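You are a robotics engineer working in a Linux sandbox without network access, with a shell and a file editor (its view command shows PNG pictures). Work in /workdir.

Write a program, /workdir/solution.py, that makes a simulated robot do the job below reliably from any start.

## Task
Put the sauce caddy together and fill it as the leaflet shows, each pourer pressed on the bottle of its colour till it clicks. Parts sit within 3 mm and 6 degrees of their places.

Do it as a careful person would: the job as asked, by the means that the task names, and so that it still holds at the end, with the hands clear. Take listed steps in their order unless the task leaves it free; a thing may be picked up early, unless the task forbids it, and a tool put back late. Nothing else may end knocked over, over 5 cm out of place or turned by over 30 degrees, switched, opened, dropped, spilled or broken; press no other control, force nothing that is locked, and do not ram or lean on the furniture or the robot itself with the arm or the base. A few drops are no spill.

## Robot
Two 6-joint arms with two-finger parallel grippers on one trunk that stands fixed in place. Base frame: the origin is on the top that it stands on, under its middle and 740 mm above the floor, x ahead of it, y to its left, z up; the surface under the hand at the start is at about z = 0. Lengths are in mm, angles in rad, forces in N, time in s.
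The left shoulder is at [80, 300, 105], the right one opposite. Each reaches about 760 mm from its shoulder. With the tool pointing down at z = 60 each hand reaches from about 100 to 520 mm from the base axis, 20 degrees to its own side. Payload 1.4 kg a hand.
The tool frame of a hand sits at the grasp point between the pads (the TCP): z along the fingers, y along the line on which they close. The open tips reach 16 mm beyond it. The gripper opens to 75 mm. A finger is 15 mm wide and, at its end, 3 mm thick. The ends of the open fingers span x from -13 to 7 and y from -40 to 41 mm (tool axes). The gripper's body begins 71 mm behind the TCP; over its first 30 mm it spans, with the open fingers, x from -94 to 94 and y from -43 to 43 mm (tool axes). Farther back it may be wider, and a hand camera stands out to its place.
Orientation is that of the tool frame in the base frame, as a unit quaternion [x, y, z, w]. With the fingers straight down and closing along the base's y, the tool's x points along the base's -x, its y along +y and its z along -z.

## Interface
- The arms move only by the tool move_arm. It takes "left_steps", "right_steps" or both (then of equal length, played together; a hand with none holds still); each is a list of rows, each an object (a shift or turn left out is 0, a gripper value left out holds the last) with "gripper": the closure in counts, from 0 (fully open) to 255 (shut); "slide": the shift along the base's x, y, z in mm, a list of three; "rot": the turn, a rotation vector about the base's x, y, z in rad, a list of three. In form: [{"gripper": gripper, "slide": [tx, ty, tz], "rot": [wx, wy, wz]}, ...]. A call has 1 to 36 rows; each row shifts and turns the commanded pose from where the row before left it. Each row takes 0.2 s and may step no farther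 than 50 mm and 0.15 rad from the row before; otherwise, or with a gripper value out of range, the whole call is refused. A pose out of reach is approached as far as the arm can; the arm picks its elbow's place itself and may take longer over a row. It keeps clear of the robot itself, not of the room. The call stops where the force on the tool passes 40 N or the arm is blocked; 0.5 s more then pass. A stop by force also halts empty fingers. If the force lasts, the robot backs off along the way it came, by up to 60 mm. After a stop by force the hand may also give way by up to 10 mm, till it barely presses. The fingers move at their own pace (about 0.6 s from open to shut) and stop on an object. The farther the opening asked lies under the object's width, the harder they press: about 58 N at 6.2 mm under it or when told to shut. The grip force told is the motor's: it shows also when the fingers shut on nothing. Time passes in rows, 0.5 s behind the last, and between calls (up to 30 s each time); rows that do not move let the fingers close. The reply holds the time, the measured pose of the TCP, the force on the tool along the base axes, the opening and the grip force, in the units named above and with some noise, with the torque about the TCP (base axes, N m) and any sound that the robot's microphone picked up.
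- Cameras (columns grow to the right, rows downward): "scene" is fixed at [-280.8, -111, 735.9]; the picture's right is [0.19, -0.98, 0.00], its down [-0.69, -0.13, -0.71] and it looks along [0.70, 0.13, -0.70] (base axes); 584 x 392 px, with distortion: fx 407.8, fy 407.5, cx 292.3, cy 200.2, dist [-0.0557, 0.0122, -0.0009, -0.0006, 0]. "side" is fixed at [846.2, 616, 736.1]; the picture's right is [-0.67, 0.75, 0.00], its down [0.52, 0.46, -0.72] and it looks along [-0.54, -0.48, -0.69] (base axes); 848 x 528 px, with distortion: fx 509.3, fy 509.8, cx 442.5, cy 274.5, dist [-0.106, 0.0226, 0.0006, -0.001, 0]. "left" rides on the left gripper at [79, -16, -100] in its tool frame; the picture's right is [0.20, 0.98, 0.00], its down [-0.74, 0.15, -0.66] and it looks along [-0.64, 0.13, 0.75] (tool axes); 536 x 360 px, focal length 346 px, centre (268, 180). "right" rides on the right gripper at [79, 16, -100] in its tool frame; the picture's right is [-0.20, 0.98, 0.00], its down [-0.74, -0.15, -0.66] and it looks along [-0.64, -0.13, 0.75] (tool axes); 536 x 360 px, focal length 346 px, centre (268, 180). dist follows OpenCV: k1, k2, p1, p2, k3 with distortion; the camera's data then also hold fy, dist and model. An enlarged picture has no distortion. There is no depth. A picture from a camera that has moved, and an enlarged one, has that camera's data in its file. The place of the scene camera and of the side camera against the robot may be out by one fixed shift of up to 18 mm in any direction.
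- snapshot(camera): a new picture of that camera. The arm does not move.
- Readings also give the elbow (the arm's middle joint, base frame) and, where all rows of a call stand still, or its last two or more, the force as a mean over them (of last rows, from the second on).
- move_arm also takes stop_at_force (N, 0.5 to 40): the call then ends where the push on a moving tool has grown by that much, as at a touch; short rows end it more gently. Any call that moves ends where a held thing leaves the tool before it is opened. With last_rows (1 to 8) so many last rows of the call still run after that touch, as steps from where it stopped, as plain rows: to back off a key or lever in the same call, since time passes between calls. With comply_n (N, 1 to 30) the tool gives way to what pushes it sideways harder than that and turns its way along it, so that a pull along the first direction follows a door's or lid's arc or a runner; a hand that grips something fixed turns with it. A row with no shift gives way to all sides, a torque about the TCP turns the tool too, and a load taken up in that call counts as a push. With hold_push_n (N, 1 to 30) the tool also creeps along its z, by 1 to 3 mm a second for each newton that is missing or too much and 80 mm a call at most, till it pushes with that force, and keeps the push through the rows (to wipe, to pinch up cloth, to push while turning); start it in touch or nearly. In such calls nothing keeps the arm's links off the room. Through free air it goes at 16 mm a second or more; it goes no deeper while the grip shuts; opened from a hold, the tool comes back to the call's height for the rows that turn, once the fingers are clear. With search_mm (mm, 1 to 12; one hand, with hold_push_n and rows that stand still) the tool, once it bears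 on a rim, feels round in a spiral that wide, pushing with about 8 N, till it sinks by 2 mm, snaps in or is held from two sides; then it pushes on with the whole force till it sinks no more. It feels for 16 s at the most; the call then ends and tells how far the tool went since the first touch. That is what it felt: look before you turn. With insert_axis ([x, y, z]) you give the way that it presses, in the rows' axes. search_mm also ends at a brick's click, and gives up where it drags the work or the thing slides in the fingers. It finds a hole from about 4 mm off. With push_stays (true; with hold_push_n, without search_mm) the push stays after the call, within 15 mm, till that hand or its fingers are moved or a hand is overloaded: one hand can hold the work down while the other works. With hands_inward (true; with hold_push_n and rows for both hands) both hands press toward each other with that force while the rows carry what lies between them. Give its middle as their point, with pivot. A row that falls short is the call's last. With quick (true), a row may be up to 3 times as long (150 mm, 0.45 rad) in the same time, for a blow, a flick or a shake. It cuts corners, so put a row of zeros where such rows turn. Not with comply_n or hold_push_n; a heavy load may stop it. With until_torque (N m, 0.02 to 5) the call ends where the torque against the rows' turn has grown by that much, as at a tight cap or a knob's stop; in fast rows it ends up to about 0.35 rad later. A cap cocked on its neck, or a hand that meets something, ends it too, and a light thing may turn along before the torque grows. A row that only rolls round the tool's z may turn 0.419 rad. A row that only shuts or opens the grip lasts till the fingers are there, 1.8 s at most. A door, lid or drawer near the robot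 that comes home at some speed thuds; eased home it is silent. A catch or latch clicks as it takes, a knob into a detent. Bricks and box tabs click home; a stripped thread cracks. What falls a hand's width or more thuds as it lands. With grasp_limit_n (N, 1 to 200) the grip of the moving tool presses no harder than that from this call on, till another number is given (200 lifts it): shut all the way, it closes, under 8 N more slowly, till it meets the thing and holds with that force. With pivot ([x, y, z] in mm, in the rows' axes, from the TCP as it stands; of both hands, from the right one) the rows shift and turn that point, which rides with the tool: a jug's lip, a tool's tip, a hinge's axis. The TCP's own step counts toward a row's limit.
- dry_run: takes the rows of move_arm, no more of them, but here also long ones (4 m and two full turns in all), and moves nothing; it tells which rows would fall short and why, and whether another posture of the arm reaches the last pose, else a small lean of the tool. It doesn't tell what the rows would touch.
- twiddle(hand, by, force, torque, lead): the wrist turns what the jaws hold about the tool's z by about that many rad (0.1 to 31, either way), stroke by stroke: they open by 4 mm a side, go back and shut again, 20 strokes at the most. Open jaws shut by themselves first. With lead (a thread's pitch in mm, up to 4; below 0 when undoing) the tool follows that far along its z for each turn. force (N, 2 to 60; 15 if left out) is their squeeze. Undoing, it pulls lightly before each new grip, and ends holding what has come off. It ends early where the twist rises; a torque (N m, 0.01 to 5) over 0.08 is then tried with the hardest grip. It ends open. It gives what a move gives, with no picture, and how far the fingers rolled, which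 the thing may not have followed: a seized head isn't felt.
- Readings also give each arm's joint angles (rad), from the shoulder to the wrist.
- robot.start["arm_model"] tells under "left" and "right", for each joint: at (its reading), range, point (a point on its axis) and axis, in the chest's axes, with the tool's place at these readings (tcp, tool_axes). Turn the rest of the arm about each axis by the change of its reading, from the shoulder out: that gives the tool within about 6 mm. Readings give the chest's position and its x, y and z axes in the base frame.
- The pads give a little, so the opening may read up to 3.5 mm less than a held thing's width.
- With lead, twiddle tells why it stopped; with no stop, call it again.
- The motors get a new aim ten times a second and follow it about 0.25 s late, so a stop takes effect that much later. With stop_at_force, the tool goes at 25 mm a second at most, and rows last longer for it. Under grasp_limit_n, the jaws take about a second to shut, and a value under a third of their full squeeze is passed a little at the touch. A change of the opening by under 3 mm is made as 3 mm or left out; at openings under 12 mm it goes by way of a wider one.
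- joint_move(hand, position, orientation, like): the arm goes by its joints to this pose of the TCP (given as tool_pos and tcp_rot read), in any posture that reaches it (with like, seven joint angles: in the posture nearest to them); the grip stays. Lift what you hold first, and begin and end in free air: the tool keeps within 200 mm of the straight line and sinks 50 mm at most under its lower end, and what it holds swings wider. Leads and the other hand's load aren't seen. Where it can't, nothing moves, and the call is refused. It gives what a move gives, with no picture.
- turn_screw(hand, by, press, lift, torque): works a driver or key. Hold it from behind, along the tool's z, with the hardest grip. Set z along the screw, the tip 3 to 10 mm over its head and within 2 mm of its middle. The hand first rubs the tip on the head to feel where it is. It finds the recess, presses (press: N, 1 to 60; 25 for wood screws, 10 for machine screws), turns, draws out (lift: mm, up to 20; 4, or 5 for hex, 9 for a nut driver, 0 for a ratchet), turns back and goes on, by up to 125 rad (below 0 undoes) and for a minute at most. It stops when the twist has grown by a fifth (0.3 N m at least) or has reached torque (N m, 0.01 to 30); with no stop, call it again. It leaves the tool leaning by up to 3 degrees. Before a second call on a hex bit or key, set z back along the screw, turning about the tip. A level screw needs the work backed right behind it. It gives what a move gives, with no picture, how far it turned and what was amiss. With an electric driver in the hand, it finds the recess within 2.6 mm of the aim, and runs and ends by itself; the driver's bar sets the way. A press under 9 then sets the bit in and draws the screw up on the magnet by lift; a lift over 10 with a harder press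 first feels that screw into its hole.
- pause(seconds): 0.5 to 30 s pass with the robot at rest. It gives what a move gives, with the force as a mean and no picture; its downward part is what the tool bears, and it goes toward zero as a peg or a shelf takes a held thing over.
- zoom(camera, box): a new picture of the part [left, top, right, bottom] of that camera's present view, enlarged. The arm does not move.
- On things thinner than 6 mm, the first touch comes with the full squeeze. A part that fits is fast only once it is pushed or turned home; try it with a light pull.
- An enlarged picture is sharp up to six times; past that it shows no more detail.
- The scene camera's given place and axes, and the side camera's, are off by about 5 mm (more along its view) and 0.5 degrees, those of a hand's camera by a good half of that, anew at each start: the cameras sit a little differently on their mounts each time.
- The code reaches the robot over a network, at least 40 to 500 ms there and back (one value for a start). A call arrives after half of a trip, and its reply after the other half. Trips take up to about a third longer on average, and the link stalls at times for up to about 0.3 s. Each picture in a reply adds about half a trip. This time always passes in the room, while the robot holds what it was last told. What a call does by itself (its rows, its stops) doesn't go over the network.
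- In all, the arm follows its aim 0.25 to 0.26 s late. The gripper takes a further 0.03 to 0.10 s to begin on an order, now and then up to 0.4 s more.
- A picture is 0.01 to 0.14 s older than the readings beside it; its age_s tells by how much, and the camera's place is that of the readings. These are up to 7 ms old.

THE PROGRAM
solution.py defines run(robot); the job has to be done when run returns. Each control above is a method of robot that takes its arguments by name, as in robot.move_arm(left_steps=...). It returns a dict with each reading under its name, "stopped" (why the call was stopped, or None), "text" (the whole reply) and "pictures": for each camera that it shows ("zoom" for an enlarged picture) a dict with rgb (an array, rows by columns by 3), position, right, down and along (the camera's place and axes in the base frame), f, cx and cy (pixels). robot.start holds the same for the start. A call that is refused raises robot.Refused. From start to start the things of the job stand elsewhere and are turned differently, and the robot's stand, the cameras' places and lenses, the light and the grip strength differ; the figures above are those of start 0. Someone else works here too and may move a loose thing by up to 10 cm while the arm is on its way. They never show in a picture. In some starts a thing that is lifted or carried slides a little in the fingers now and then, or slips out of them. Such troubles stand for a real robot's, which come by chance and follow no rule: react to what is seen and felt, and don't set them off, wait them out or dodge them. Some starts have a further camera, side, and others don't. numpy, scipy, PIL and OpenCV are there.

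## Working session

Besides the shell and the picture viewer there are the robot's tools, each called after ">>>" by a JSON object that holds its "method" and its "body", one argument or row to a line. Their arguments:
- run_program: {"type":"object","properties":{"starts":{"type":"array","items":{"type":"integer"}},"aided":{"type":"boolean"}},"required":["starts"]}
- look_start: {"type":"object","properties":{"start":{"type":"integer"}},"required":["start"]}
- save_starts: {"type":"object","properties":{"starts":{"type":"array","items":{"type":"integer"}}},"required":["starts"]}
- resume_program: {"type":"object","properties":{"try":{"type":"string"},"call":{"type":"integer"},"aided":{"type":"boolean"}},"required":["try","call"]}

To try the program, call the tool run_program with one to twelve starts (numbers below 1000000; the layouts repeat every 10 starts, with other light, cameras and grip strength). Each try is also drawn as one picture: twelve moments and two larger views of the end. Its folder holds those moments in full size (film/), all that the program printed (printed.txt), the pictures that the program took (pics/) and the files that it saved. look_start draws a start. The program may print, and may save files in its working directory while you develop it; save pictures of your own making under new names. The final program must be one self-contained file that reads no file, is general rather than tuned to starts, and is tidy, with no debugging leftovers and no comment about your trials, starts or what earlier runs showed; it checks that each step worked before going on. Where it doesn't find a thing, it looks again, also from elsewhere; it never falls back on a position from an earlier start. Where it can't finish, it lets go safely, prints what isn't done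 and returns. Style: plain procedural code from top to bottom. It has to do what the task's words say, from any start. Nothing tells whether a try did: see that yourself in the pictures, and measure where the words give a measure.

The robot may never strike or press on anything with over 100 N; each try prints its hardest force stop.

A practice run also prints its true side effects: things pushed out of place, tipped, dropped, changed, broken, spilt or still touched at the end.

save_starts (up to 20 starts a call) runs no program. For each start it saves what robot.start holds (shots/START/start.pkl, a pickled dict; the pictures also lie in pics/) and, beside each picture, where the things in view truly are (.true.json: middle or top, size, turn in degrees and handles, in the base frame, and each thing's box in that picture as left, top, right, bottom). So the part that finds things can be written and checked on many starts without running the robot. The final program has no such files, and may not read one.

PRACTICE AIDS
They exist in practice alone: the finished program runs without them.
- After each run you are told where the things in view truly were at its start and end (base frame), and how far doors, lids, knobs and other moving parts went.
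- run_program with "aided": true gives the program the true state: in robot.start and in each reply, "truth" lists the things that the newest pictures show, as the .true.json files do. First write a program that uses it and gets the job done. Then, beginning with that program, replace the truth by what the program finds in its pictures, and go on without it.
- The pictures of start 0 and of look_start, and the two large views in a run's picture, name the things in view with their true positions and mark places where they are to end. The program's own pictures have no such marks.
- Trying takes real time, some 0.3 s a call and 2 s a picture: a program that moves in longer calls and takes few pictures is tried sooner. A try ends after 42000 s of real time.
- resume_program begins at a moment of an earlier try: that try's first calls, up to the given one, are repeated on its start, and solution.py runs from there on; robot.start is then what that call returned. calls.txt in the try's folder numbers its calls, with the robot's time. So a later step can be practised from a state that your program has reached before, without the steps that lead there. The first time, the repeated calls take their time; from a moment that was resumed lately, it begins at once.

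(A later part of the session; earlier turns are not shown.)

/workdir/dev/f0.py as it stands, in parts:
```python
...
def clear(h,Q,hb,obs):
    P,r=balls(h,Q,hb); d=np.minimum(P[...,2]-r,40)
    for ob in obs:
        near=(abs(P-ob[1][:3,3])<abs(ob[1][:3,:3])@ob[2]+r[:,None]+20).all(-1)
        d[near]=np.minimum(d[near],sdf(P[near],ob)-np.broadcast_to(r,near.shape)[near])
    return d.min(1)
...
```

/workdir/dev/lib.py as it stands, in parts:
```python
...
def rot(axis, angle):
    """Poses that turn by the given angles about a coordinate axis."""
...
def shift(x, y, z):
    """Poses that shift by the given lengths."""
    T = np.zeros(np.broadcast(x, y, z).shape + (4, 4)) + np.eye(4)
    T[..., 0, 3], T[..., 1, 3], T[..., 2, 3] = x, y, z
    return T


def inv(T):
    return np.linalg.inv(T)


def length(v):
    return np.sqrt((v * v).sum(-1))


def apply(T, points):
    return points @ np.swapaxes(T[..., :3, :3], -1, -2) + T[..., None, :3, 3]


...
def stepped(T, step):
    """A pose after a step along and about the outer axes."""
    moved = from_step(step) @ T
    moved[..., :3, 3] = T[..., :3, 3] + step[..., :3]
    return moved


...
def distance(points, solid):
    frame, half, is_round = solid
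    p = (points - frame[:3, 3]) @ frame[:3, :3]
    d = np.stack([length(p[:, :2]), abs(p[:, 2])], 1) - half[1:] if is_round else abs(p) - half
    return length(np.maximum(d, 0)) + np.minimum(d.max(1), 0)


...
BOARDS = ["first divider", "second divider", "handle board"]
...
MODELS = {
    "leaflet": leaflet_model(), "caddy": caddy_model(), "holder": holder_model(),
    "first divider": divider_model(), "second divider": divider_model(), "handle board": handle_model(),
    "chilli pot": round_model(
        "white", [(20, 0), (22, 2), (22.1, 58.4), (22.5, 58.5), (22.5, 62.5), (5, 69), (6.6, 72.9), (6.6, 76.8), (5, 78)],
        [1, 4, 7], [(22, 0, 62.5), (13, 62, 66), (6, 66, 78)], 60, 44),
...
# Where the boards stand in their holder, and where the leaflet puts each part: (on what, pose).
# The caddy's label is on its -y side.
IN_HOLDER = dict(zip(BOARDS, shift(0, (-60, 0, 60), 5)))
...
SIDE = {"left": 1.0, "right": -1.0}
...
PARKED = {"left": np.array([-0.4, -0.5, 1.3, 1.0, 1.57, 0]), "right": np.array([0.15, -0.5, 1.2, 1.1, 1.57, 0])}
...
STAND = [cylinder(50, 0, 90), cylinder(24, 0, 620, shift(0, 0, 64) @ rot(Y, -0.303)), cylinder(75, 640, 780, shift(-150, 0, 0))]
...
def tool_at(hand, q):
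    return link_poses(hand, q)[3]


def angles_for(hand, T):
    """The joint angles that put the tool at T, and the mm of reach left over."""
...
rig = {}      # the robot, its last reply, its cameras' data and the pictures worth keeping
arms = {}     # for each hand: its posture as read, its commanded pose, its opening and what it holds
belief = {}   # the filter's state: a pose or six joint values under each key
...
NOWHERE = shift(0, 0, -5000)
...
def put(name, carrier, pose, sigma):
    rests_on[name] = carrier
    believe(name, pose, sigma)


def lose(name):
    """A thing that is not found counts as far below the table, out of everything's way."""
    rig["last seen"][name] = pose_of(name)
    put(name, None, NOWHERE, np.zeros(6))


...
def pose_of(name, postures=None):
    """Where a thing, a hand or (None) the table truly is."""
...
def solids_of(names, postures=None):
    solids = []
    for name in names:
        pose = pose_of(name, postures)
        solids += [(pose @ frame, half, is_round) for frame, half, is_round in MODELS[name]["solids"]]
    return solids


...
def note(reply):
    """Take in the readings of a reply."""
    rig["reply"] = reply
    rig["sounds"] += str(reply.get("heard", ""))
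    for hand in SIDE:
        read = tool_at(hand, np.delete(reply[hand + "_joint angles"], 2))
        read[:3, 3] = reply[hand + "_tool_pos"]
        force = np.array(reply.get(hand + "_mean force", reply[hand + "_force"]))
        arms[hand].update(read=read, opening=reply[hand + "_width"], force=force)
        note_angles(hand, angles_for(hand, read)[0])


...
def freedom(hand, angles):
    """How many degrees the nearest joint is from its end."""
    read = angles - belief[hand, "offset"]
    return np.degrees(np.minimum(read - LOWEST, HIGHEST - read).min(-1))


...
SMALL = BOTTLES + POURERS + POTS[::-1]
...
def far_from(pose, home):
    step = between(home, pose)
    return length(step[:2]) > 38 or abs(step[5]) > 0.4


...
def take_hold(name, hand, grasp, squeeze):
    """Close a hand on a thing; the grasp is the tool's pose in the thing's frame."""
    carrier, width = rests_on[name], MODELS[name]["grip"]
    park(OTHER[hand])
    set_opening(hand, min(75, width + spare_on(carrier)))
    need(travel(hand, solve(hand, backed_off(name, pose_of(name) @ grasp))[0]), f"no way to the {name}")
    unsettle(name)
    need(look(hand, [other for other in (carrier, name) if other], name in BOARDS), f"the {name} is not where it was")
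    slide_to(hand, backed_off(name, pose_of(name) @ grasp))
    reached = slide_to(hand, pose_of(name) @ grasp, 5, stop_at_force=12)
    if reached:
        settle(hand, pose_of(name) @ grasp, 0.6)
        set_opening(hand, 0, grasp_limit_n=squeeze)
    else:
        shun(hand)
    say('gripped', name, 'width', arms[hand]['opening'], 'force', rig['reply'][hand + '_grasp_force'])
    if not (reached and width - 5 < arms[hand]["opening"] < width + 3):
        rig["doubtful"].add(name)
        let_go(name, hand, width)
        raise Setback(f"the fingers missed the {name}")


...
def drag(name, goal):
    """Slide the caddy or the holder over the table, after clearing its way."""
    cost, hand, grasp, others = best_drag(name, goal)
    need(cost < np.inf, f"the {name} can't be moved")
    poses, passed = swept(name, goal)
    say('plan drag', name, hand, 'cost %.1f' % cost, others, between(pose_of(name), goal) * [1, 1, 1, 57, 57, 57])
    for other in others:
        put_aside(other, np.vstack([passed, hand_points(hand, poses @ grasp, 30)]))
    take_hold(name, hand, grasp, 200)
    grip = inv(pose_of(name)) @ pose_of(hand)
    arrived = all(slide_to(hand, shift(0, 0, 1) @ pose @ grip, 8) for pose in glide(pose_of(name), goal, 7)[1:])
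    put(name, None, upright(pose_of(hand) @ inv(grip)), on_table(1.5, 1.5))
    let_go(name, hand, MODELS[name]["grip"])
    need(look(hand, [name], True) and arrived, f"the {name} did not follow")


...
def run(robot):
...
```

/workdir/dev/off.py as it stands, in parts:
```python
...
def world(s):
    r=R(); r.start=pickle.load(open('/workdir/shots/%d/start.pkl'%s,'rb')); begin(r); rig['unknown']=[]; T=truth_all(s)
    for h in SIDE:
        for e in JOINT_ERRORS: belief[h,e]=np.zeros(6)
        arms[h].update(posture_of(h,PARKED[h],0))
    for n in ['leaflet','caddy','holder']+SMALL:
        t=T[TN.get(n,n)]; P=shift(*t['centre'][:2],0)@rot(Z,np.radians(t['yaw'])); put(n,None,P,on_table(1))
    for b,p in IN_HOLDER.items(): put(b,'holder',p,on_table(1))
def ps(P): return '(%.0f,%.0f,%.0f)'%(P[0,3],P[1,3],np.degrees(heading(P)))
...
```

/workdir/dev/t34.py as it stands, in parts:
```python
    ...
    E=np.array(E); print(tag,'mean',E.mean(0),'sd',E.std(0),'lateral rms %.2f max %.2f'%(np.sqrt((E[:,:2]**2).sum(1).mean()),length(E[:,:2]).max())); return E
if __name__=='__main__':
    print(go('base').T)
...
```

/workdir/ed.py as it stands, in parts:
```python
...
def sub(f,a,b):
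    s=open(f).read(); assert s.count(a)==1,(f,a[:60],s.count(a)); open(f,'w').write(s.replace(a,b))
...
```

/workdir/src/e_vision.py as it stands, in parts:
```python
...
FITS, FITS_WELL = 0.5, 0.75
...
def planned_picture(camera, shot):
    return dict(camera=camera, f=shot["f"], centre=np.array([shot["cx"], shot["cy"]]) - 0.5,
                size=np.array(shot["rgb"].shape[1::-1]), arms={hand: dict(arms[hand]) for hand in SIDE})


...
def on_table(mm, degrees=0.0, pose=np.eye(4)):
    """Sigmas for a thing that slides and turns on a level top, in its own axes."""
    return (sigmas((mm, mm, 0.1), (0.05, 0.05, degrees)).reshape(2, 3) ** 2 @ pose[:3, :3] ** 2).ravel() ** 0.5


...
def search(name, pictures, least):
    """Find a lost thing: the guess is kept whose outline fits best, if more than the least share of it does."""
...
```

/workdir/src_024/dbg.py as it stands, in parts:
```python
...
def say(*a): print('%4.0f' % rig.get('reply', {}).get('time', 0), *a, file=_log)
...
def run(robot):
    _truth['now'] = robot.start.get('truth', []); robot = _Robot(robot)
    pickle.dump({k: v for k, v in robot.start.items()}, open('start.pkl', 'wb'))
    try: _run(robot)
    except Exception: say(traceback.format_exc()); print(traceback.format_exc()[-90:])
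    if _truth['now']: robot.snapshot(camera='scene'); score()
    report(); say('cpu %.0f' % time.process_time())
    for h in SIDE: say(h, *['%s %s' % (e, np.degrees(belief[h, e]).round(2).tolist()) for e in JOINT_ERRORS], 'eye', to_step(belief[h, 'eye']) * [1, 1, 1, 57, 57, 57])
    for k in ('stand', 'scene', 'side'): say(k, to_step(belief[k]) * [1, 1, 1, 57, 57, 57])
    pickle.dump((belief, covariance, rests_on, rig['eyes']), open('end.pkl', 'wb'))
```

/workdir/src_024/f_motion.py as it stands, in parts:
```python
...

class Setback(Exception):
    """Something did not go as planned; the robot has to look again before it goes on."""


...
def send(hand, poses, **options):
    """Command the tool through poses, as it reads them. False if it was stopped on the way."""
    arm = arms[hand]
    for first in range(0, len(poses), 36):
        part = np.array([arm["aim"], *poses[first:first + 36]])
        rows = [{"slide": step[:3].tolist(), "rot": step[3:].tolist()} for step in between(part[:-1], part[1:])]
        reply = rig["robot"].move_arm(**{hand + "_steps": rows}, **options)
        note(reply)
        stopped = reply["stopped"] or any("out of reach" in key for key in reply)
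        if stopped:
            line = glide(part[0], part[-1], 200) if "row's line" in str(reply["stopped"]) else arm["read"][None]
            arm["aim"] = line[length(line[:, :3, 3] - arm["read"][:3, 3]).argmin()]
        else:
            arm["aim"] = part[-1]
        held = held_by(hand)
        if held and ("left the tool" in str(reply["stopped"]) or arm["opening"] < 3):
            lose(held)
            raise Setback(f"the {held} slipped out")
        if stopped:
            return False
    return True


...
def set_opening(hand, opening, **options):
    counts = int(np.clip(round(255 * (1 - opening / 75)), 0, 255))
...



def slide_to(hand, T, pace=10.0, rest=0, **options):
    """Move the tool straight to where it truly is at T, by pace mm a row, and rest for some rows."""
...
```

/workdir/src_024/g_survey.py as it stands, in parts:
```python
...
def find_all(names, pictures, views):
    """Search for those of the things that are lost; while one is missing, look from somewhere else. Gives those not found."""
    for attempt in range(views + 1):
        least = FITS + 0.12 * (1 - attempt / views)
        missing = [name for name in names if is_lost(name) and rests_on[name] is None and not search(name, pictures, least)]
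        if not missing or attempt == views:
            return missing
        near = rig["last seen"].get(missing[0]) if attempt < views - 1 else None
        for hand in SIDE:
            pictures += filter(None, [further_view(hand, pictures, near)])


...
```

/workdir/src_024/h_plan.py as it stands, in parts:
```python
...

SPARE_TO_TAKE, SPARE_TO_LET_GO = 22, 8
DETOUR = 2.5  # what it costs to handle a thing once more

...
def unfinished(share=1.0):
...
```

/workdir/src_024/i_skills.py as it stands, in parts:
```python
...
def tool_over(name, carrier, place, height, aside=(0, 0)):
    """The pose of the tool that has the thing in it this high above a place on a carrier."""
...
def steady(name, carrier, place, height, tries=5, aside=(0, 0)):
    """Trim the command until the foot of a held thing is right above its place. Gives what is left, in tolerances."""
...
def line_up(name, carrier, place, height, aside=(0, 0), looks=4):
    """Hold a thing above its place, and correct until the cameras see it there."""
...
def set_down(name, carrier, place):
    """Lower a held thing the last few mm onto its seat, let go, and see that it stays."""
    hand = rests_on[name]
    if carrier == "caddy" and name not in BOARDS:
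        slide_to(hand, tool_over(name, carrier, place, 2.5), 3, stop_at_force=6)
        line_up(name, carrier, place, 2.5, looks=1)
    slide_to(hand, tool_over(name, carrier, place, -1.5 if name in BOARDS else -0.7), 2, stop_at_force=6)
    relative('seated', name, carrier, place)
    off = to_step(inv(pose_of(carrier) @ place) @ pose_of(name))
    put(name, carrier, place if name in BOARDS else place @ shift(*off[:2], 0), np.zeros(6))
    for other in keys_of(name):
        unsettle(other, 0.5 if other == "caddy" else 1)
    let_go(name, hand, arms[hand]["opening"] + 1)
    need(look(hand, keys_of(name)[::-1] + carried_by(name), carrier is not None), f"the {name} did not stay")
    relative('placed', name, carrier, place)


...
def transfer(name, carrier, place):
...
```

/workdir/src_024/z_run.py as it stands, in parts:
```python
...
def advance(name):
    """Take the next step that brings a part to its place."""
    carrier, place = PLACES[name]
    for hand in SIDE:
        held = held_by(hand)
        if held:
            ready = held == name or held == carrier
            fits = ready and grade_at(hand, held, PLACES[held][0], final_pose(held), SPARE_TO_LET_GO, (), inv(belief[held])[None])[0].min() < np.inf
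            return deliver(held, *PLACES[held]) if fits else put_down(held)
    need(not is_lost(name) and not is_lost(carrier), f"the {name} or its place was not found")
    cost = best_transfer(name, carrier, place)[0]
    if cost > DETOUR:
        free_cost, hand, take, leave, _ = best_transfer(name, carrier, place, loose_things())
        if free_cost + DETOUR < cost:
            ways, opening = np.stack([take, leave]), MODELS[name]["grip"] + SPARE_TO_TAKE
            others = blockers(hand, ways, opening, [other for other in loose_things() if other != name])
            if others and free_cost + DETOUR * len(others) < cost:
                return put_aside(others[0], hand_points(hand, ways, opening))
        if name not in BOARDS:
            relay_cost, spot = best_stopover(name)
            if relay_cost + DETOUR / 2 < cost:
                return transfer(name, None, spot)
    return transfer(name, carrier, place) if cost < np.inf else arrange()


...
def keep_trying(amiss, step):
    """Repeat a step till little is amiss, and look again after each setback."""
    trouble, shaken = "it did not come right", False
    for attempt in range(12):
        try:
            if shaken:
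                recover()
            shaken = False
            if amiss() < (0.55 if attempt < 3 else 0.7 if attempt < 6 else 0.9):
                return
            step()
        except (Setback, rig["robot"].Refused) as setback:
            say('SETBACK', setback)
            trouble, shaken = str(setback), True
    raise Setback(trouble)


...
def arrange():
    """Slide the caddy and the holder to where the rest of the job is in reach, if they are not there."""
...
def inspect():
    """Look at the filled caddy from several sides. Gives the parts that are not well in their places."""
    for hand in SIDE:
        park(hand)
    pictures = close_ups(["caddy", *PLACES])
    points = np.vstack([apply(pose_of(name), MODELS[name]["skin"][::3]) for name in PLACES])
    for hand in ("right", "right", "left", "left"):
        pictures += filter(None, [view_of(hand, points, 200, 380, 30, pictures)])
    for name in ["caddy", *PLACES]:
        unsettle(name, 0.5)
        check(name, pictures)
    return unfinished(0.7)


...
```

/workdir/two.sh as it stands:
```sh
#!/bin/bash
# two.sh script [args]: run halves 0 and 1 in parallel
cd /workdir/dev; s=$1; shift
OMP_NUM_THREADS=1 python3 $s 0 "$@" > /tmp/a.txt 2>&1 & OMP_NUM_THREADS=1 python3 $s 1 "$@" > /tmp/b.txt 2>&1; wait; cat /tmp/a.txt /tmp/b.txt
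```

```bash
cd /workdir && cat > dev/stat.py <<'EOF'
import sys,glob,re,os
import numpy as np
names=["first divider","second divider","handle board","red bottle","blue bottle","yellow bottle","red pourer","blue pourer","yellow pourer","chilli pot","pepper shaker","toothpick pot"]
for pat in sys.argv[1:]:
  for d in sorted(glob.glob('/workdir/runs/'+pat)):
    if not os.path.exists(d+'/dbg.txt'): continue
    t=open(d+'/dbg.txt').read()
    sc=re.search(r'SCORE (.*)',t); worst=max(float(x) for x in re.findall(r' (\d+\.\d)',sc.group(0))) if sc and sc.group(1) else -1
    print(os.path.basename(d),'lined',' '.join('%d'%t.count('lined '+n) for n in names),'| picks',' '.join('%d'%t.count('gripped '+n) for n in names),'| setb',t.count('SETBACK'),'worst',worst,'T',re.findall(r'^ *(\d+) ',t,re.M)[-1], 'TRACE' if 'Traceback' in t else '')
EOF
python3 dev/stat.py '017*' '020*' '024*'
```

```text
017_start38 lined 2 1 1 1 1 1 1 1 1 1 1 1 | picks 1 1 1 1 1 1 1 1 1 1 1 1 | setb 1 worst 1.9 T 936 
017_start42 lined 1 1 1 1 1 1 2 10 1 1 1 1 | picks 1 1 1 2 2 2 1 1 1 1 1 1 | setb 1 worst 1.8 T 1343 
017_start45 lined 0 0 0 0 0 0 0 0 0 0 0 0 | picks 0 0 0 0 0 0 0 0 0 0 0 0 | setb 0 worst 277.3 T 130 
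017_start47 lined 1 4 1 3 1 1 2 5 1 1 1 1 | picks 1 1 1 2 2 2 1 1 1 1 2 1 | setb 0 worst 1.8 T 1117 
017_start49 lined 2 4 1 1 1 1 7 2 1 1 1 1 | picks 1 1 1 2 2 2 1 1 1 1 1 1 | setb 1 worst 2.7 T 1325 
017_start51 lined 1 1 3 1 1 1 1 1 1 1 1 1 | picks 1 1 1 1 1 2 1 1 1 1 1 1 | setb 0 worst 1.8 T 962 
017_start56 lined 1 1 2 1 1 1 5 5 1 1 1 2 | picks 1 1 1 3 2 3 1 1 1 1 1 2 | setb 0 worst 2.1 T 1056 
020_start45 lined 2 2 1 2 1 1 1 6 1 2 1 1 | picks 1 1 1 1 1 1 1 2 1 1 1 1 | setb 0 worst 2.8 T 1211 
020_start49 lined 1 1 1 1 1 1 1 1 1 1 1 1 | picks 1 1 1 1 1 1 1 1 1 2 1 1 | setb 1 worst 2.6 T 922 
020_start56 lined 1 1 0 0 0 0 0 0 0 0 0 0 | picks 1 1 0 0 0 0 0 0 0 0 0 0 | setb 12 worst 423.6 T 273 
020_start60 lined 2 1 1 1 1 1 1 4 1 2 1 1 | picks 1 1 1 1 3 1 1 1 1 2 1 3 | setb 2 worst 1.7 T 1000 
020_start61 lined 0 0 0 0 0 0 0 0 0 0 0 0 | picks 3 0 0 0 0 0 0 0 0 0 0 0 | setb 12 worst 396.8 T 629 
020_start62 lined 3 1 1 1 1 1 1 3 1 1 1 1 | picks 1 1 1 1 1 1 1 1 1 1 1 1 | setb 0 worst 2.3 T 828 
020_start63 lined 1 1 1 3 2 2 0 0 0 0 1 0 | picks 1 1 1 3 2 2 12 0 0 0 1 0 | setb 12 worst 451.2 T 873 
020_start64 lined 1 1 1 1 1 2 1 2 1 1 1 1 | picks 1 1 1 3 2 3 1 1 1 1 1 1 | setb 1 worst 2.1 T 954 
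020_start67 lined 1 2 1 2 1 1 2 11 1 1 1 1 | picks 1 1 1 1 1 1 1 1 1 1 1 1 | setb 0 worst 2.4 T 1217 
020_start68 lined 1 1 2 1 2 1 1 1 1 1 1 1 | picks 1 1 1 2 3 1 1 1 1 1 1 2 | setb 0 worst 1.5 T 908 
024_start56 lined 1 1 1 1 2 1 1 7 1 1 1 2 | picks 1 1 1 1 2 1 3 1 1 1 1 2 | setb 2 worst 2.3 T 1084 
024_start61 lined 1 1 1 1 1 1 1 1 3 1 1 1 | picks 1 1 1 2 2 2 1 1 2 1 2 1 | setb 0 worst 0.9 T 1111 
024_start63 lined 1 1 1 2 3 1 1 1 1 5 1 1 | picks 1 1 1 3 6 1 1 1 1 1 3 2 | setb 0 worst 2.0 T 1088 
024_start70 lined 1 1 2 1 1 1 1 2 1 0 0 0 | picks 1 1 1 3 2 2 1 1 1 0 0 0 | setb 0 worst 288.9 T 973 
024_start72 lined 1 1 1 1 1 0 0 0 0 0 0 0 | picks 2 1 1 2 1 1 1 0 0 0 0 0 | setb 3 worst 290.7 T 642 
024_start73 lined 1 1 1 3 3 1 3 3 3 1 1 1 | picks 1 1 1 3 4 1 1 1 1 1 1 4 | setb 0 worst 2.0 T 1408 
024_start78 lined 3 8 0 1 2 1 1 0 0 0 0 0 | picks 1 1 1 3 2 1 1 1 0 0 0 0 | setb 4 worst 336.9 T 1217 
```

```bash
cd /workdir && for r in 017_start42 020_start67 024_start56 020_start45; do echo $r; grep -E 'lowered blue pourer' runs/$r/dbg.txt | sed 's/  */ /g; s/lowered blue pourer//' | cut -c1-130; done; grep -E 'plan blue pourer' runs/0{17,20,24}*/dbg.txt | sed 's/  */ /g' | cut -c6-90
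```

```text
017_start42
 716  bel [ 0.7 -0.2 11.5] lean 0.7 true [ 2. 1. 10.5] tilt 0 0 F [-1.3 0.2 1. ] bot [ 0.4 1.1 -0.1]
 742  bel [ 0.2 -0.4 11.3] lean 0.5 true [ 1.1 1. 10.5] tilt 1 0 F [-1. 1.1 -0.3] bot [ 0.5 0.9 -0.2]
 770  bel [-0. -1.3 10.4] lean 0.7 true [ 1.1 -0. 9.5] tilt 0 0 F [ 2.1 -2.7 1.3] bot [ 0.4 0.6 -0.3]
 800  bel [ 1.7 2. 12.9] lean 0.7 true [ 3.1 2.9 12.5] tilt 0 0 F [-1.5 2.8 -0.5] bot [ 0.5 0.2 -0.3]
 844  bel [-2.3 -0.3 14.9] lean 0.1 true [-1. -0. 14.5] tilt 1 0 F [-1.5 -0.2 0.3] bot [ 0.6 -0. -0.4]
 894  bel [ 0.3 0.7 12.5] lean 0.4 true [ 2.1 2. 11.5] tilt 0 0 F [-1.8 1.3 -0.5] bot [ 0.4 1.1 -0.4]
 917  bel [ 0.9 1.4 12.8] lean 0.4 true [ 2.1 3. 11.5] tilt 0 0 F [-2.1 2.1 -0.5] bot [ 0.6 1.1 -0.4]
 952  bel [ 0. -0.8 10.5] lean 0.1 true [1. 0.1 9.5] tilt 0 0 F [-1.9 2.2 -0.3] bot [ 0.5 0.7 -0.4]
 977  bel [ 1.5 2.9 13.2] lean 0.2 true [ 3. 4.1 12.5] tilt 0 0 F [-1.9 1.8 0. ] bot [ 0.6 0.8 -0.4]
1010  bel [-1.4 -0.8 5.3] lean 0.5 true [0.1 1.1 4.5] tilt 1 0 F [ 0.6 -0.4 1.2] bot [ 0.6 1. -0.4]
020_start67
 720  bel [-0.4 1.5 11. ] lean 0.6 true [-1.1 2.9 10.5] tilt 0 0 F [3.5 0.7 4.4] bot [-0.4 0.4 -0. ]
 748  bel [-0.1 0.9 11.6] lean 0.6 true [-0.1 2. 11.5] tilt 0 0 F [ 2.7 -0.1 5.5] bot [0.2 0. 0.9]
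 764  bel [ 0.3 1.2 11.1] lean 0.8 true [-0.1 2. 11.5] tilt 1 0 F [ 1.3 -1.5 6.8] bot [-0.4 0.2 0.9]
 782  bel [ 0.3 2.3 12. ] lean 0.7 true [-0.1 3. 12.5] tilt 0 0 F [ 1.8 -0.3 6.6] bot [-0.7 0.6 0.9]
 802  bel [-1.1 1.7 11.4] lean 0.9 true [-1. 3. 11.5] tilt 1 1 F [ 2.4 -0.9 7.3] bot [-0. 0.3 -0.2]
 827  bel [ 0.5 -0.1 10. ] lean 0.5 true [-0. 1. 10.5] tilt 0 0 F [ 2.3 -0.1 6.7] bot [0.5 0. 0.6]
 849  bel [-0.7 2.7 11.5] lean 0.3 true [-1. 4. 11.5] tilt 0 0 F [ 0.1 -0.7 5.4] bot [ 0.3 1.1 -0.4]
 873  bel [-0.8 0.5 9.6] lean 1.0 true [-0. 1. 9.5] tilt 1 0 F [ 1.9 -0.8 6.9] bot [ 0.6 0.2 -0.4]
 900  bel [ 1. 2.1 11. ] lean 0.8 true [ 2. 2. 10.5] tilt 0 0 F [ 0.2 -1.1 6.6] bot [ 0.6 0.2 -0.4]
 924  bel [-2.5 1.8 12.1] lean 0.7 true [-3. 3. 11.5] tilt 0 0 F [ 1.2 -0.4 6.1] bot [-0.4 0.2 -0.4]
 946  bel [ 1.4 -2.4 5. ] lean 0.2 true [-0.1 0. 2.5] tilt 0 0 F [ 1.5 1.1 -0.1] bot [-0.2 1.1 -0.6]
024_start56
 660  bel [-0.8 -1.4 9.1] lean 0.2 true [ 1.1 -1. 9.5] tilt 1 0 F [-0. 0.9 5.9] bot [ 0.6 0.7 -0.1]
 682  bel [-0.6 -0.8 9.1] lean 0.1 true [ 1.1 -1. 9.5] tilt 1 0 F [1.2 1.2 6.1] bot [ 0.6 0.7 -0.2]
 704  bel [-0.2 -1.2 10.7] lean 0.2 true [ 1.1 -2. 10.5] tilt 1 0 F [-0.1 0.5 5.2] bot [ 0.6 0.5 -0.2]
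 727  bel [-0.4 0.1 9.6] lean 0.2 true [ 1.1 0.1 10.5] tilt 0 0 F [0.8 0.8 4.8] bot [0.7 0.5 0.7]
 750  bel [-0.8 -0.9 10.4] lean 0.4 true [ 0.1 -1.9 9.5] tilt 1 0 F [0.9 0.8 5.4] bot [-0.3 0.2 -0.3]
 774  bel [ 1. -1.6 11. ] lean 0.4 true [ 2.1 -3. 11.5] tilt 1 0 F [0.3 1.1 6.8] bot [-0.3 0.1 -0.3]
 792  bel [-1. 1.9 3.3] lean 0.3 true [-0.9 -0.1 2.5] tilt 1 0 F [ 1.5 -0.5 1.1] bot [-0.2 -0.1 -0.3]
020_start45
 729  bel [ 0.3 -0.1 4.3] lean 0.1 true [0.9 0.1 3.9] tilt 0 0 F [-1.7 0.4 0. ]
 787  bel [-0.7 0.2 11.1] lean 0.3 true [1. 0.9 9.5] tilt 0 0 F [ 0.4 -0.7 4.3] bot [ 1.6 0.4 -0.1]
 817  bel [ 0.2 -0.2 11.1] lean 0.2 true [1. 1. 9.5] tilt 1 0 F [2.7 0.3 4.1] bot [ 1.5 0.5 -0.3]
 848  bel [-0.6 0.1 9.8] lean 0.6 true [1. 0. 9.5] tilt 1 0 F [1.9 0. 5.9] bot [ 1.7 -0.4 -0.4]
 879  bel [-0.3 1. 10.6] lean 0.4 true [0. 1.1 9.5] tilt 1 1 F [ 1.5 -0. 6.2] bot [ 0.5 -0.2 -0.5]
 920  bel [-0.9 -0.7 5.5] lean 0.1 true [1.1 0. 4.5] tilt 0 0 F [ 0.4 -0.1 0.6] bot [ 1.1 -0.1 -0.5]
017_start38/dbg.txt: 592 plan blue pourer left cost 1.4 tilt 20 [ 0. 0. 19.]
017_start42/dbg.txt: 669 plan blue pourer left cost 0.8 tilt 10 [ 0. 0. 19.]
017_start47/dbg.txt: 686 plan blue pourer right cost 1.5 tilt 20 [ 0. 0. 19.]
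017_start49/dbg.txt: 858 plan blue pourer left cost 0.8 tilt 10 [ 0. 0. 19.]
017_start51/dbg.txt: 612 plan blue pourer left cost 1.9 tilt 40 [ 0. 0. 19.]
017_start56/dbg.txt: 641 plan blue pourer left cost 0.8 tilt 10 [ 0. 0. 19.]
020_start45/dbg.txt: 704 plan blue pourer left cost 0.3 tilt 0 [ 0. 0. 19.]
020_start45/dbg.txt: 734 plan blue pourer right cost 2.0 tilt 40 [ 0. 0. 19.]
020_start49/dbg.txt: 584 plan blue pourer left cost 0.8 tilt 10 [ 0. 0. 19.]
020_start60/dbg.txt: 533 plan blue pourer left cost 0.9 tilt 10 [ 0. 0. 19.]
020_start62/dbg.txt: 527 plan blue pourer left cost 0.8 tilt 10 [ 0. 0. 19.]
020_start64/dbg.txt: 609 plan blue pourer right cost 0.9 tilt 20 [ 0. 0. 19.]
020_start67/dbg.txt: 677 plan blue pourer right cost 1.6 tilt 20 [ 0. 0. 19.]
020_start68/dbg.txt: 591 plan blue pourer left cost 1.4 tilt 20 [ 0. 0. 19.]
024_start56/dbg.txt: 602 plan blue pourer left cost 1.1 tilt 10 [ 0. 0. 19.]
024_start61/dbg.txt: 662 plan blue pourer left cost 1.3 tilt 20 [ 0. 0. 19.]
024_start63/dbg.txt: 645 plan blue pourer right cost 1.3 tilt 20 [ 0. 0. 19.]
024_start70/dbg.txt: 775 plan blue pourer left cost 0.9 tilt 10 [ 0. 0. 19.]
024_start73/dbg.txt: 867 plan blue pourer right cost 1.3 tilt 10 [ 0. 0. 19.]
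024_start78/dbg.txt: 968 plan blue pourer left cost 1.6 tilt 20 [ 0. 0. 19.]
```

```bash
cd /workdir && grep -H 'SETBACK' runs/01[4-9]_*/dbg.txt runs/02[04]_*/dbg.txt | grep -v 'start7[28]\|020_start5[6]\|020_start6[13]' | sed 's#runs/##; s#/dbg.txt##; s/  */ /g' | cut -c1-110 | awk '!s[$1 $5 $6 $7]++' | head -40; grep -H 'JUMP' runs/01[5-9]_*/dbg.txt runs/02[04]_*/dbg.txt | grep -v 'start7[28]' | grep 'on None' | sed 's#runs/##; s#/dbg.txt##; s/  */ /g' | cut -c1-130 | head -30
```

```text
015_start38: 532 SETBACK the handle board does not go in
015_start38:1043 SETBACK the handle board does not go in
015_start38:1299 SETBACK the handle board does not go in
015_start38:1498 SETBACK the handle board does not go in
015_start38:1741 SETBACK the handle board does not go in
015_start38:1991 SETBACK the handle board does not go in
015_start38:2206 SETBACK the handle board does not go in
015_start42: 896 SETBACK the blue pourer does not go in
015_start42:1105 SETBACK the blue pourer does not go in
015_start42:1329 SETBACK the fingers missed the blue pourer
015_start42:1356 SETBACK the fingers missed the blue pourer
015_start42:1386 SETBACK the fingers missed the blue pourer
015_start42:1411 SETBACK the fingers missed the blue pourer
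015_start42:1436 SETBACK the fingers missed the blue pourer
015_start51:1155 SETBACK no way for the pepper shaker
015_start51:1165 SETBACK no way for the pepper shaker
017_start38: 730 SETBACK the chilli pot is not where it was
017_start42: 849 SETBACK the blue pourer met something
017_start49:1107 SETBACK the chilli pot is not where it was
020_start49: 751 SETBACK the fingers missed the chilli pot
020_start60: 799 SETBACK no way for the chilli pot
020_start60: 819 SETBACK the chilli pot slipped out
020_start64: 511 SETBACK the fingers missed the yellow bottle
024_start56: 501 SETBACK the fingers missed the red pourer
017_start38: 730 JUMP chilli pot [-28. 81. 0.] on None at [213.0, 81.0, 39.0] tilt 0
017_start38: 778 JUMP chilli pot [ 28. -82.3 -0.1] on None at [213.0, 81.0, 39.0] tilt 0
017_start47: 163 JUMP holder [-15. 8. 0.] on None at [702.0, 28.0, 9.0] tilt 0
017_start47: 164 JUMP holder [-16. 7. 0.] on None at [686.0, 35.0, 9.0] tilt 0
017_start47: 165 JUMP holder [-17. 5. 0.] on None at [669.0, 40.0, 9.0] tilt 0
017_start47: 166 JUMP holder [-16. 6. 0.] on None at [653.0, 46.0, 9.0] tilt 0
017_start47: 167 JUMP holder [-15. 8. 0.] on None at [638.0, 54.0, 9.0] tilt 0
017_start47: 168 JUMP holder [-16. 7. 0.] on None at [622.0, 61.0, 9.0] tilt 0
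017_start47: 169 JUMP holder [ 92.6 -39.7 -0. ] on None at [622.0, 61.0, 9.0] tilt 0
017_start47: 382 JUMP holder [13. -5. 0.] on None at [637.0, 53.0, 9.0] tilt 0
017_start47: 384 JUMP holder [15. -7. 0.] on None at [652.0, 46.0, 9.0] tilt 0
017_start47: 385 JUMP holder [16. -7. 0.] on None at [668.0, 39.0, 9.0] tilt 0
017_start47: 386 JUMP holder [16. -7. 0.] on None at [684.0, 32.0, 9.0] tilt 0
017_start47: 387 JUMP holder [15. -6. 0.] on None at [699.0, 26.0, 9.0] tilt 0
017_start47: 388 JUMP holder [17. -7. 0.] on None at [716.0, 19.0, 9.0] tilt 0
017_start47: 389 JUMP holder [-90.8 38.9 0. ] on None at [716.0, 19.0, 9.0] tilt 0
017_start49: 189 JUMP caddy [ -4. -10. 0.] on None at [355.0, 119.0, 23.0] tilt 0
017_start49: 191 JUMP caddy [ -5. -11. 0.] on None at [350.0, 108.0, 23.0] tilt 0
017_start49: 193 JUMP caddy [ -4. -10. 0.] on None at [346.0, 98.0, 23.0] tilt 0
017_start49: 195 JUMP caddy [ -5. -12. 0.] on None at [341.0, 86.0, 23.0] tilt 0
017_start49: 197 JUMP caddy [ -5. -11. 0.] on None at [336.0, 75.0, 23.0] tilt 0
017_start49: 199 JUMP caddy [ -1. -11. 0.] on None at [335.0, 64.0, 23.0] tilt 0
017_start49: 200 JUMP caddy [24.8 67. 0.1] on None at [334.0, 64.0, 23.0] tilt 0
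017_start49:1107 JUMP chilli pot [-42. 67. 0.] on None at [-59.0, -150.0, 39.0] tilt 0
017_start49:1153 JUMP chilli pot [ 42.9 -66.8 -0. ] on None at [-59.0, -150.0, 39.0] tilt 0
017_start51: 177 JUMP caddy [-12. -9. 0.] on None at [441.0, -69.0, 23.0] tilt 0
017_start51: 178 JUMP caddy [-13. -9. 0.] on None at [428.0, -78.0, 23.0] tilt 0
017_start51: 179 JUMP caddy [-14. -7. 0.] on None at [414.0, -85.0, 23.0] tilt 0
017_start51: 180 JUMP caddy [-13. -8. 0.] on None at [401.0, -93.0, 23.0] tilt 0
017_start51: 181 JUMP caddy [-14. -8. 0.] on None at [387.0, -101.0, 23.0] tilt 0
```

```bash
cd /workdir && cat > e_tmp.py <<'EOF'
from ed import *
sub('h_plan.py', 'SPARE_TO_TAKE, SPARE_TO_LET_GO = 22, 8\n', '')
sub('f_motion.py', 'class Setback(Exception):', 'SPARE_TO_TAKE, SPARE_TO_LET_GO = 22, 8  # how much wider than a thing the fingers open\n\n\nclass Setback(Exception):')
sub('f_motion.py', '''            lose(held)
            raise''', '''            lose(held)
            set_opening(hand, MODELS[held]["grip"] + SPARE_TO_LET_GO)
            raise''')
sub('g_survey.py', 'least = FITS + 0.12 * (1 - attempt / views)', 'least = FITS + 0.13 - 0.07 * attempt / views')
sub('z_run.py', '''    return transfer(name, carrier, place) if cost < np.inf else arrange()
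''', '''    if cost == np.inf:
        rig["doubtful"].add(name)
        arrange()
    return transfer(name, carrier, place)
''')
sub('i_skills.py', '''        line_up(name, carrier, place, 2.5, looks=1)
    slide_to(hand, tool_over(name, carrier, place, -1.5 if name in BOARDS else -0.7), 2, stop_at_force=6)
''', '''        line_up(name, carrier, place, 2.5, looks=1)
        slide_to(hand, tool_over(name, carrier, place, 0.5), 2, stop_at_force=6)
        steady(name, carrier, place, 0.5)
    else:
        slide_to(hand, tool_over(name, carrier, place, -1.5 if name in BOARDS else -0.7), 2, stop_at_force=6)
''')
sub('z_run.py', '(0.55 if attempt < 3 else 0.7 if attempt < 6 else 0.9)', '(0.5 if attempt < 3 else 0.6 if attempt < 6 else 0.9)')
sub('z_run.py', 'return unfinished(0.7)', 'return unfinished(0.65)')
EOF
python3 e_tmp.py && cat > src/extra_fake.py <<'EOF'


NO_SIDE = range(70, 100)
FAKES = {81: {('lead_in', 'first divider'): ('caddy', 60, -50, 0.25), ('pick_up', 'blue pourer'): ('blue pourer', -50, 70, 0)},
         82: {('pick_up', 'second divider'): ('holder', -30, 70, -0.2), ('pick_up', 'pepper shaker'): ('pepper shaker', 70, 50, 0)},
         85: {('lead_in', 'blue bottle'): ('caddy', -70, 40, -0.3), ('pick_up', 'chilli pot'): ('chilli pot', 70, -50, 0)},
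         88: {('lead_in', 'yellow pourer'): ('caddy', 20, -25, 0.05)}}
def _fake(fn):
    f = globals()[fn]
    def g(name, *a, **k):
        r = FAKES.get(_S, {}).pop((fn, name), None)
        if r: say('FAKE', r); belief[r[0]] = shift(r[1], r[2], 0) @ belief[r[0]] @ rot(Z, r[3])
        return f(name, *a, **k)
    globals()[fn] = g
_fake('lead_in'); _fake('pick_up')
EOF
./build.sh dbg extra_fake.py && echo ok
```

```text
ok
```

```bash
cd /workdir/dev && cat > t44.py <<'EOF'
from off import *
for s in range(10):
    world(s); P=np.array([pose_of(n)[:3,3] for n in SMALL])+(0,0,15); D=cdist(P,P)+1e4*np.eye(9)
    g=lambda names: np.min([distance(P,so) for so in solids_of(names)],0).min()
    C,H,L=pose_of('caddy'),pose_of('holder'),pose_of('leaflet')
    sh=np.minimum(length(P[:,:2]-(80,300)),length(P[:,:2]-(80,-300)))
    cs=apply(C,MODELS['caddy']['skin']); hs=apply(H,MODELS['holder']['skin'])
    print(s,'leaf',ps(L),'cad',ps(C),'hold',ps(H),'| pair %.0f cad %.0f hold %.0f leaf %.0f post %.0f sh %.0f..%.0f'%(D.min(),g(['caddy']),g(['holder']),g(['leaflet']),length(P[:,:2]).min(),sh.min(),sh.max()),'x %.0f..%.0f y %.0f..%.0f'%(P[:,0].min(),P[:,0].max(),P[:,1].min(),P[:,1].max()),
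      'c-l %.0f c-h %.0f h-l %.0f'%(np.min([distance(cs,so) for so in solids_of(['leaflet'])]),np.min([distance(cs,so) for so in solids_of(['holder'])]),np.min([distance(hs,so) for so in solids_of(['leaflet'])])),'in leaf frame: cad',ps(inv(L)@C),'hold',ps(inv(L)@H),'base',ps(inv(L)))
EOF
python3 t44.py
```

```text
0 leaf (610,-106,-135) cad (515,100,48) hold (537,388,-157) | pair 59 cad 86 hold 207 leaf 68 post 155 sh 119..421 x 23..426 y -142..288 c-l 48 c-h 85 h-l 241 in leaf frame: cad (-78,-213,-177) hold (-298,-401,-22) base (356,-506,135)
1 leaf (514,-360,-178) cad (453,-60,30) hold (732,-108,166) | pair 88 cad 55 hold 178 leaf 74 post 89 sh 199..515 x 71..544 y -204..159 c-l 105 c-h 110 h-l 72 in leaf frame: cad (50,-302,-152) hold (-227,-244,-16) base (501,-378,178)
2 leaf (567,-70,-137) cad (334,119,121) hold (535,435,-153) | pair 84 cad 50 hold 89 leaf 38 post 88 sh 177..457 x 53..455 y -93..328 c-l 96 c-h 206 h-l 239 in leaf frame: cad (42,-297,-102) hold (-321,-391,-16) base (367,-438,137)
3 leaf (354,-351,-174) cad (437,26,-89) hold (701,34,166) | pair 73 cad 56 hold 288 leaf 156 post 92 sh 160..359 x 1..384 y -151..201 c-l 172 c-h 123 h-l 221 in leaf frame: cad (-122,-366,85) hold (-385,-347,-20) base (315,-386,174)
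4 leaf (521,-377,-176) cad (404,-106,50) hold (633,59,176) | pair 64 cad 83 hold 88 leaf 107 post 108 sh 185..447 x 28..489 y -210..119 c-l 71 c-h 84 h-l 249 in leaf frame: cad (98,-279,-134) hold (-142,-427,-8) base (493,-412,176)
5 leaf (567,-286,-172) cad (428,27,-177) hold (662,112,-158) | pair 63 cad 57 hold 176 leaf 89 post 124 sh 118..342 x 88..410 y -256..301 c-l 161 c-h 79 h-l 198 in leaf frame: cad (94,-329,-5) hold (-149,-381,14) base (522,-362,172)
6 leaf (689,-2,-143) cad (455,135,41) hold (525,431,-146) | pair 71 cad 60 hold 121 leaf 78 post 161 sh 150..392 x 66..455 y -230..323 c-l 84 c-h 97 h-l 271 in leaf frame: cad (104,-250,-176) hold (-130,-445,-3) base (549,-416,143)
7 leaf (428,-353,178) cad (401,-17,173) hold (717,22,173) | pair 107 cad 56 hold 75 leaf 92 post 112 sh 165..551 x -64..575 y -169..223 c-l 167 c-h 155 h-l 219 in leaf frame: cad (39,-335,-5) hold (-276,-385,-5) base (440,-338,-178)
8 leaf (584,-125,-136) cad (293,331,-14) hold (605,399,-139) | pair 78 cad 130 hold 221 leaf 68 post 196 sh 127..455 x 170..470 y -228..137 c-l 321 c-h 120 h-l 221 in leaf frame: cad (-107,-530,122) hold (-379,-362,-3) base (333,-496,136)
9 leaf (352,-403,177) cad (360,129,-56) hold (564,-134,172) | pair 70 cad 88 hold 147 leaf 107 post 151 sh 106..339 x -17..359 y -217..215 c-l 322 c-h 143 h-l 107 in leaf frame: cad (20,-532,127) hold (-198,-280,-5) base (373,-384,-177)
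```

```bash
cd /workdir/dev && cat > mock.py <<'EOF'
# kinematic rehearsal of the whole job on made-up layouts: mock.py half first last [v]
import sys,time,traceback
from off import *
def layout(seed):
    g=np.random.default_rng(seed); U=g.uniform; world(0)
    for n in SMALL: put(n,None,NOWHERE,on_table(1))
    gap=lambda P,names: np.min([distance(P,so) for so in solids_of(names)])
    skin=lambda n: apply(pose_of(n),MODELS[n]['skin'])
    while True:
        L=inv(shift(U(310,555),U(-510,-335),0)@rot(Z,np.radians(U(133,185))))
        H=L@shift(U(-390,-125),U(-450,-275),0)@rot(Z,np.radians(U(-24,16))); C=L@shift(U(-130,110),U(-540,-210),0)@rot(Z,U(-3.14,3.14))
        for n,P in (('leaflet',L),('holder',H),('caddy',C)): put(n,None,P,on_table(1))
        hs=length(abs(H[:2,3])-(80,300))
        if 440<hs<700 and 560<length(H[:2,3])<745 and 345<length(C[:2,3])<535 and gap(skin('caddy'),['leaflet'])>45 and gap(skin('caddy'),['holder'])>75 and gap(skin('holder'),['leaflet'])>68 and abs(H[1,3])<440 and C[1,3]<340: break
    pts=[]
    for n in SMALL:
        while True:
            p=np.array([[U(-65,575),U(-260,330),15]]); sh=length(abs(p[0,:2])-(80,300))
            if 112<sh<550 and length(p[0,:2])>86 and all(length(p[0]-q)>58 for q in pts) and gap(p,['caddy'])>50 and gap(p,['holder'])>75 and gap(p,['leaflet'])>38 and min(distance(p,so)[0] for so in STAND)>45: break
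        pts.append(p[0]); put(n,None,shift(*p[0,:2],0),on_table(1))
class Mock:
    class Refused(Exception): pass
    def __init__(s): s.T={h:tool_at(h,PARKED[h]) for h in SIDE}; s.w={h:75. for h in SIDE}; s.t=0; s.target=None
    def reply(s):
        r=dict(stopped=None,time=s.t)
        for h in SIDE: r.update({h+'_joint angles':np.insert(angles_for(h,s.T[h])[0],2,0),h+'_tool_pos':s.T[h][:3,3],h+'_force':[0,0,0],h+'_width':s.w[h],h+'_grasp_force':0})
        return r
    def move_arm(s,**k):
        for h in SIDE:
            for row in k.get(h+'_steps',[]):
                st=np.r_[row.get('slide',[0,0,0]),row.get('rot',[0,0,0])]; s.t+=.2
                if length(st[:3])>50 or length(st[3:])>.15: log.append('REFUSED %s'%st); raise s.Refused('row')
                s.T[h]=stepped(s.T[h],st); q,reach=angles_for(h,s.T[h])
                if min(freedom(h,q),reach)<-.5: log.append('LIMIT %s %.1f %s'%(h,min(freedom(h,q),reach),[f.name for f in traceback.extract_stack()[-6:-2]]))
                if 'gripper' in row: s.w[h]=75*(1-row['gripper']/255) if row['gripper']<255 else MODELS[s.target]['grip']-1
        return s.reply()
log=[]; V='v' in sys.argv
def say(*a):
    t=' '.join(map(str,a))
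    if V: print(t,flush=True)
    if a[0] in ('SETBACK','plan drag'): log.append(t[:60])
    if a[0]=='plan': cnt.append(a[1]); worst.append((float(a[3].split()[1]),a[1]))
lib.say=say; lib.relative=lambda *a: None
lib.look=lambda *a,**k: True; lib.check=lambda *a: True; lib.tiles=lambda: []; lib.close_ups=lambda n: []; lib.take_picture=lambda c,*a: planned_picture(c,rig['shots'][c])
lib.survey=lambda: None; lib.draw_back=lambda h: None; lib.press_on=lambda *a: True; lib.begin=lambda r: None; lib.unsettle=lambda *a: None
_th=lib.take_hold
def take_hold(name,*a): rig['robot'].target=name; return _th(name,*a)
lib.take_hold=take_hold
if __name__=='__main__':
  half,a,b=map(int,sys.argv[1:4])
  for seed in range(a+half,b,2):
    world(seed) if seed<10 else layout(seed)
    R_=Mock(); rig['robot']=R_; log.clear(); cnt=[]; worst=[(0,'')]; lib.chance=np.random.default_rng(seed)
    for h in SIDE: arms[h]['aim']=R_.T[h]
    note(R_.reply()); t0=time.process_time(); C0,H0=pose_of('caddy'),pose_of('holder'); out=[]; lib.print=lambda *a: out.append(' '.join(map(str,a)))
    try: lib.run(R_)
    except Exception: out.append(traceback.format_exc()[-400:])
    print(seed,'OK' if out[0].startswith('The caddy') and not far_from(pose_of('holder'),H0) else 'FAIL '+' '.join(out)[:120],'cad',ps(C0),ps(pose_of('caddy')),'hold',ps(H0),'moves',len(cnt),'worst %.1f %s'%max(worst),'cpu %.0f'%(time.process_time()-t0),[l for l in dict.fromkeys(log) if 'drag' not in l][:4],flush=True)
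EOF
cd /workdir && timeout 500 ./two.sh mock.py 10 16
```

```text
10 OK cad (363,-102,-7) (363,-102,-7) hold (628,-33,-174) moves 13 worst 2.4 first divider cpu 19 []
12 OK cad (365,-22,-168) (365,-22,-168) hold (593,215,-160) moves 13 worst 1.9 red bottle cpu 23 []
14 OK cad (449,268,78) (449,268,78) hold (687,177,-164) moves 14 worst 6.7 handle board cpu 34 []
11 OK cad (417,195,-3) (417,195,-3) hold (696,198,-151) moves 13 worst 2.5 handle board cpu 21 []
13 OK cad (369,92,105) (369,92,105) hold (708,11,-158) moves 12 worst 1.9 handle board cpu 21 []
15 OK cad (333,-114,129) (266,2,124) hold (696,-145,-166) moves 13 worst 2.6 handle board cpu 28 []
```

```bash
cd /workdir; mkdir -p /tmp/m1 && cp dev/lib.py dev/off.py dev/mock.py /tmp/m1/ && cd /tmp/m1 && (OMP_NUM_THREADS=1 nohup sh -c 'python3 mock.py 0 0 90 > a.txt 2>&1; python3 mock.py 1 0 90 > b.txt 2>&1' >/dev/null 2>&1 &); sleep 1; echo started
```

```text
started
```

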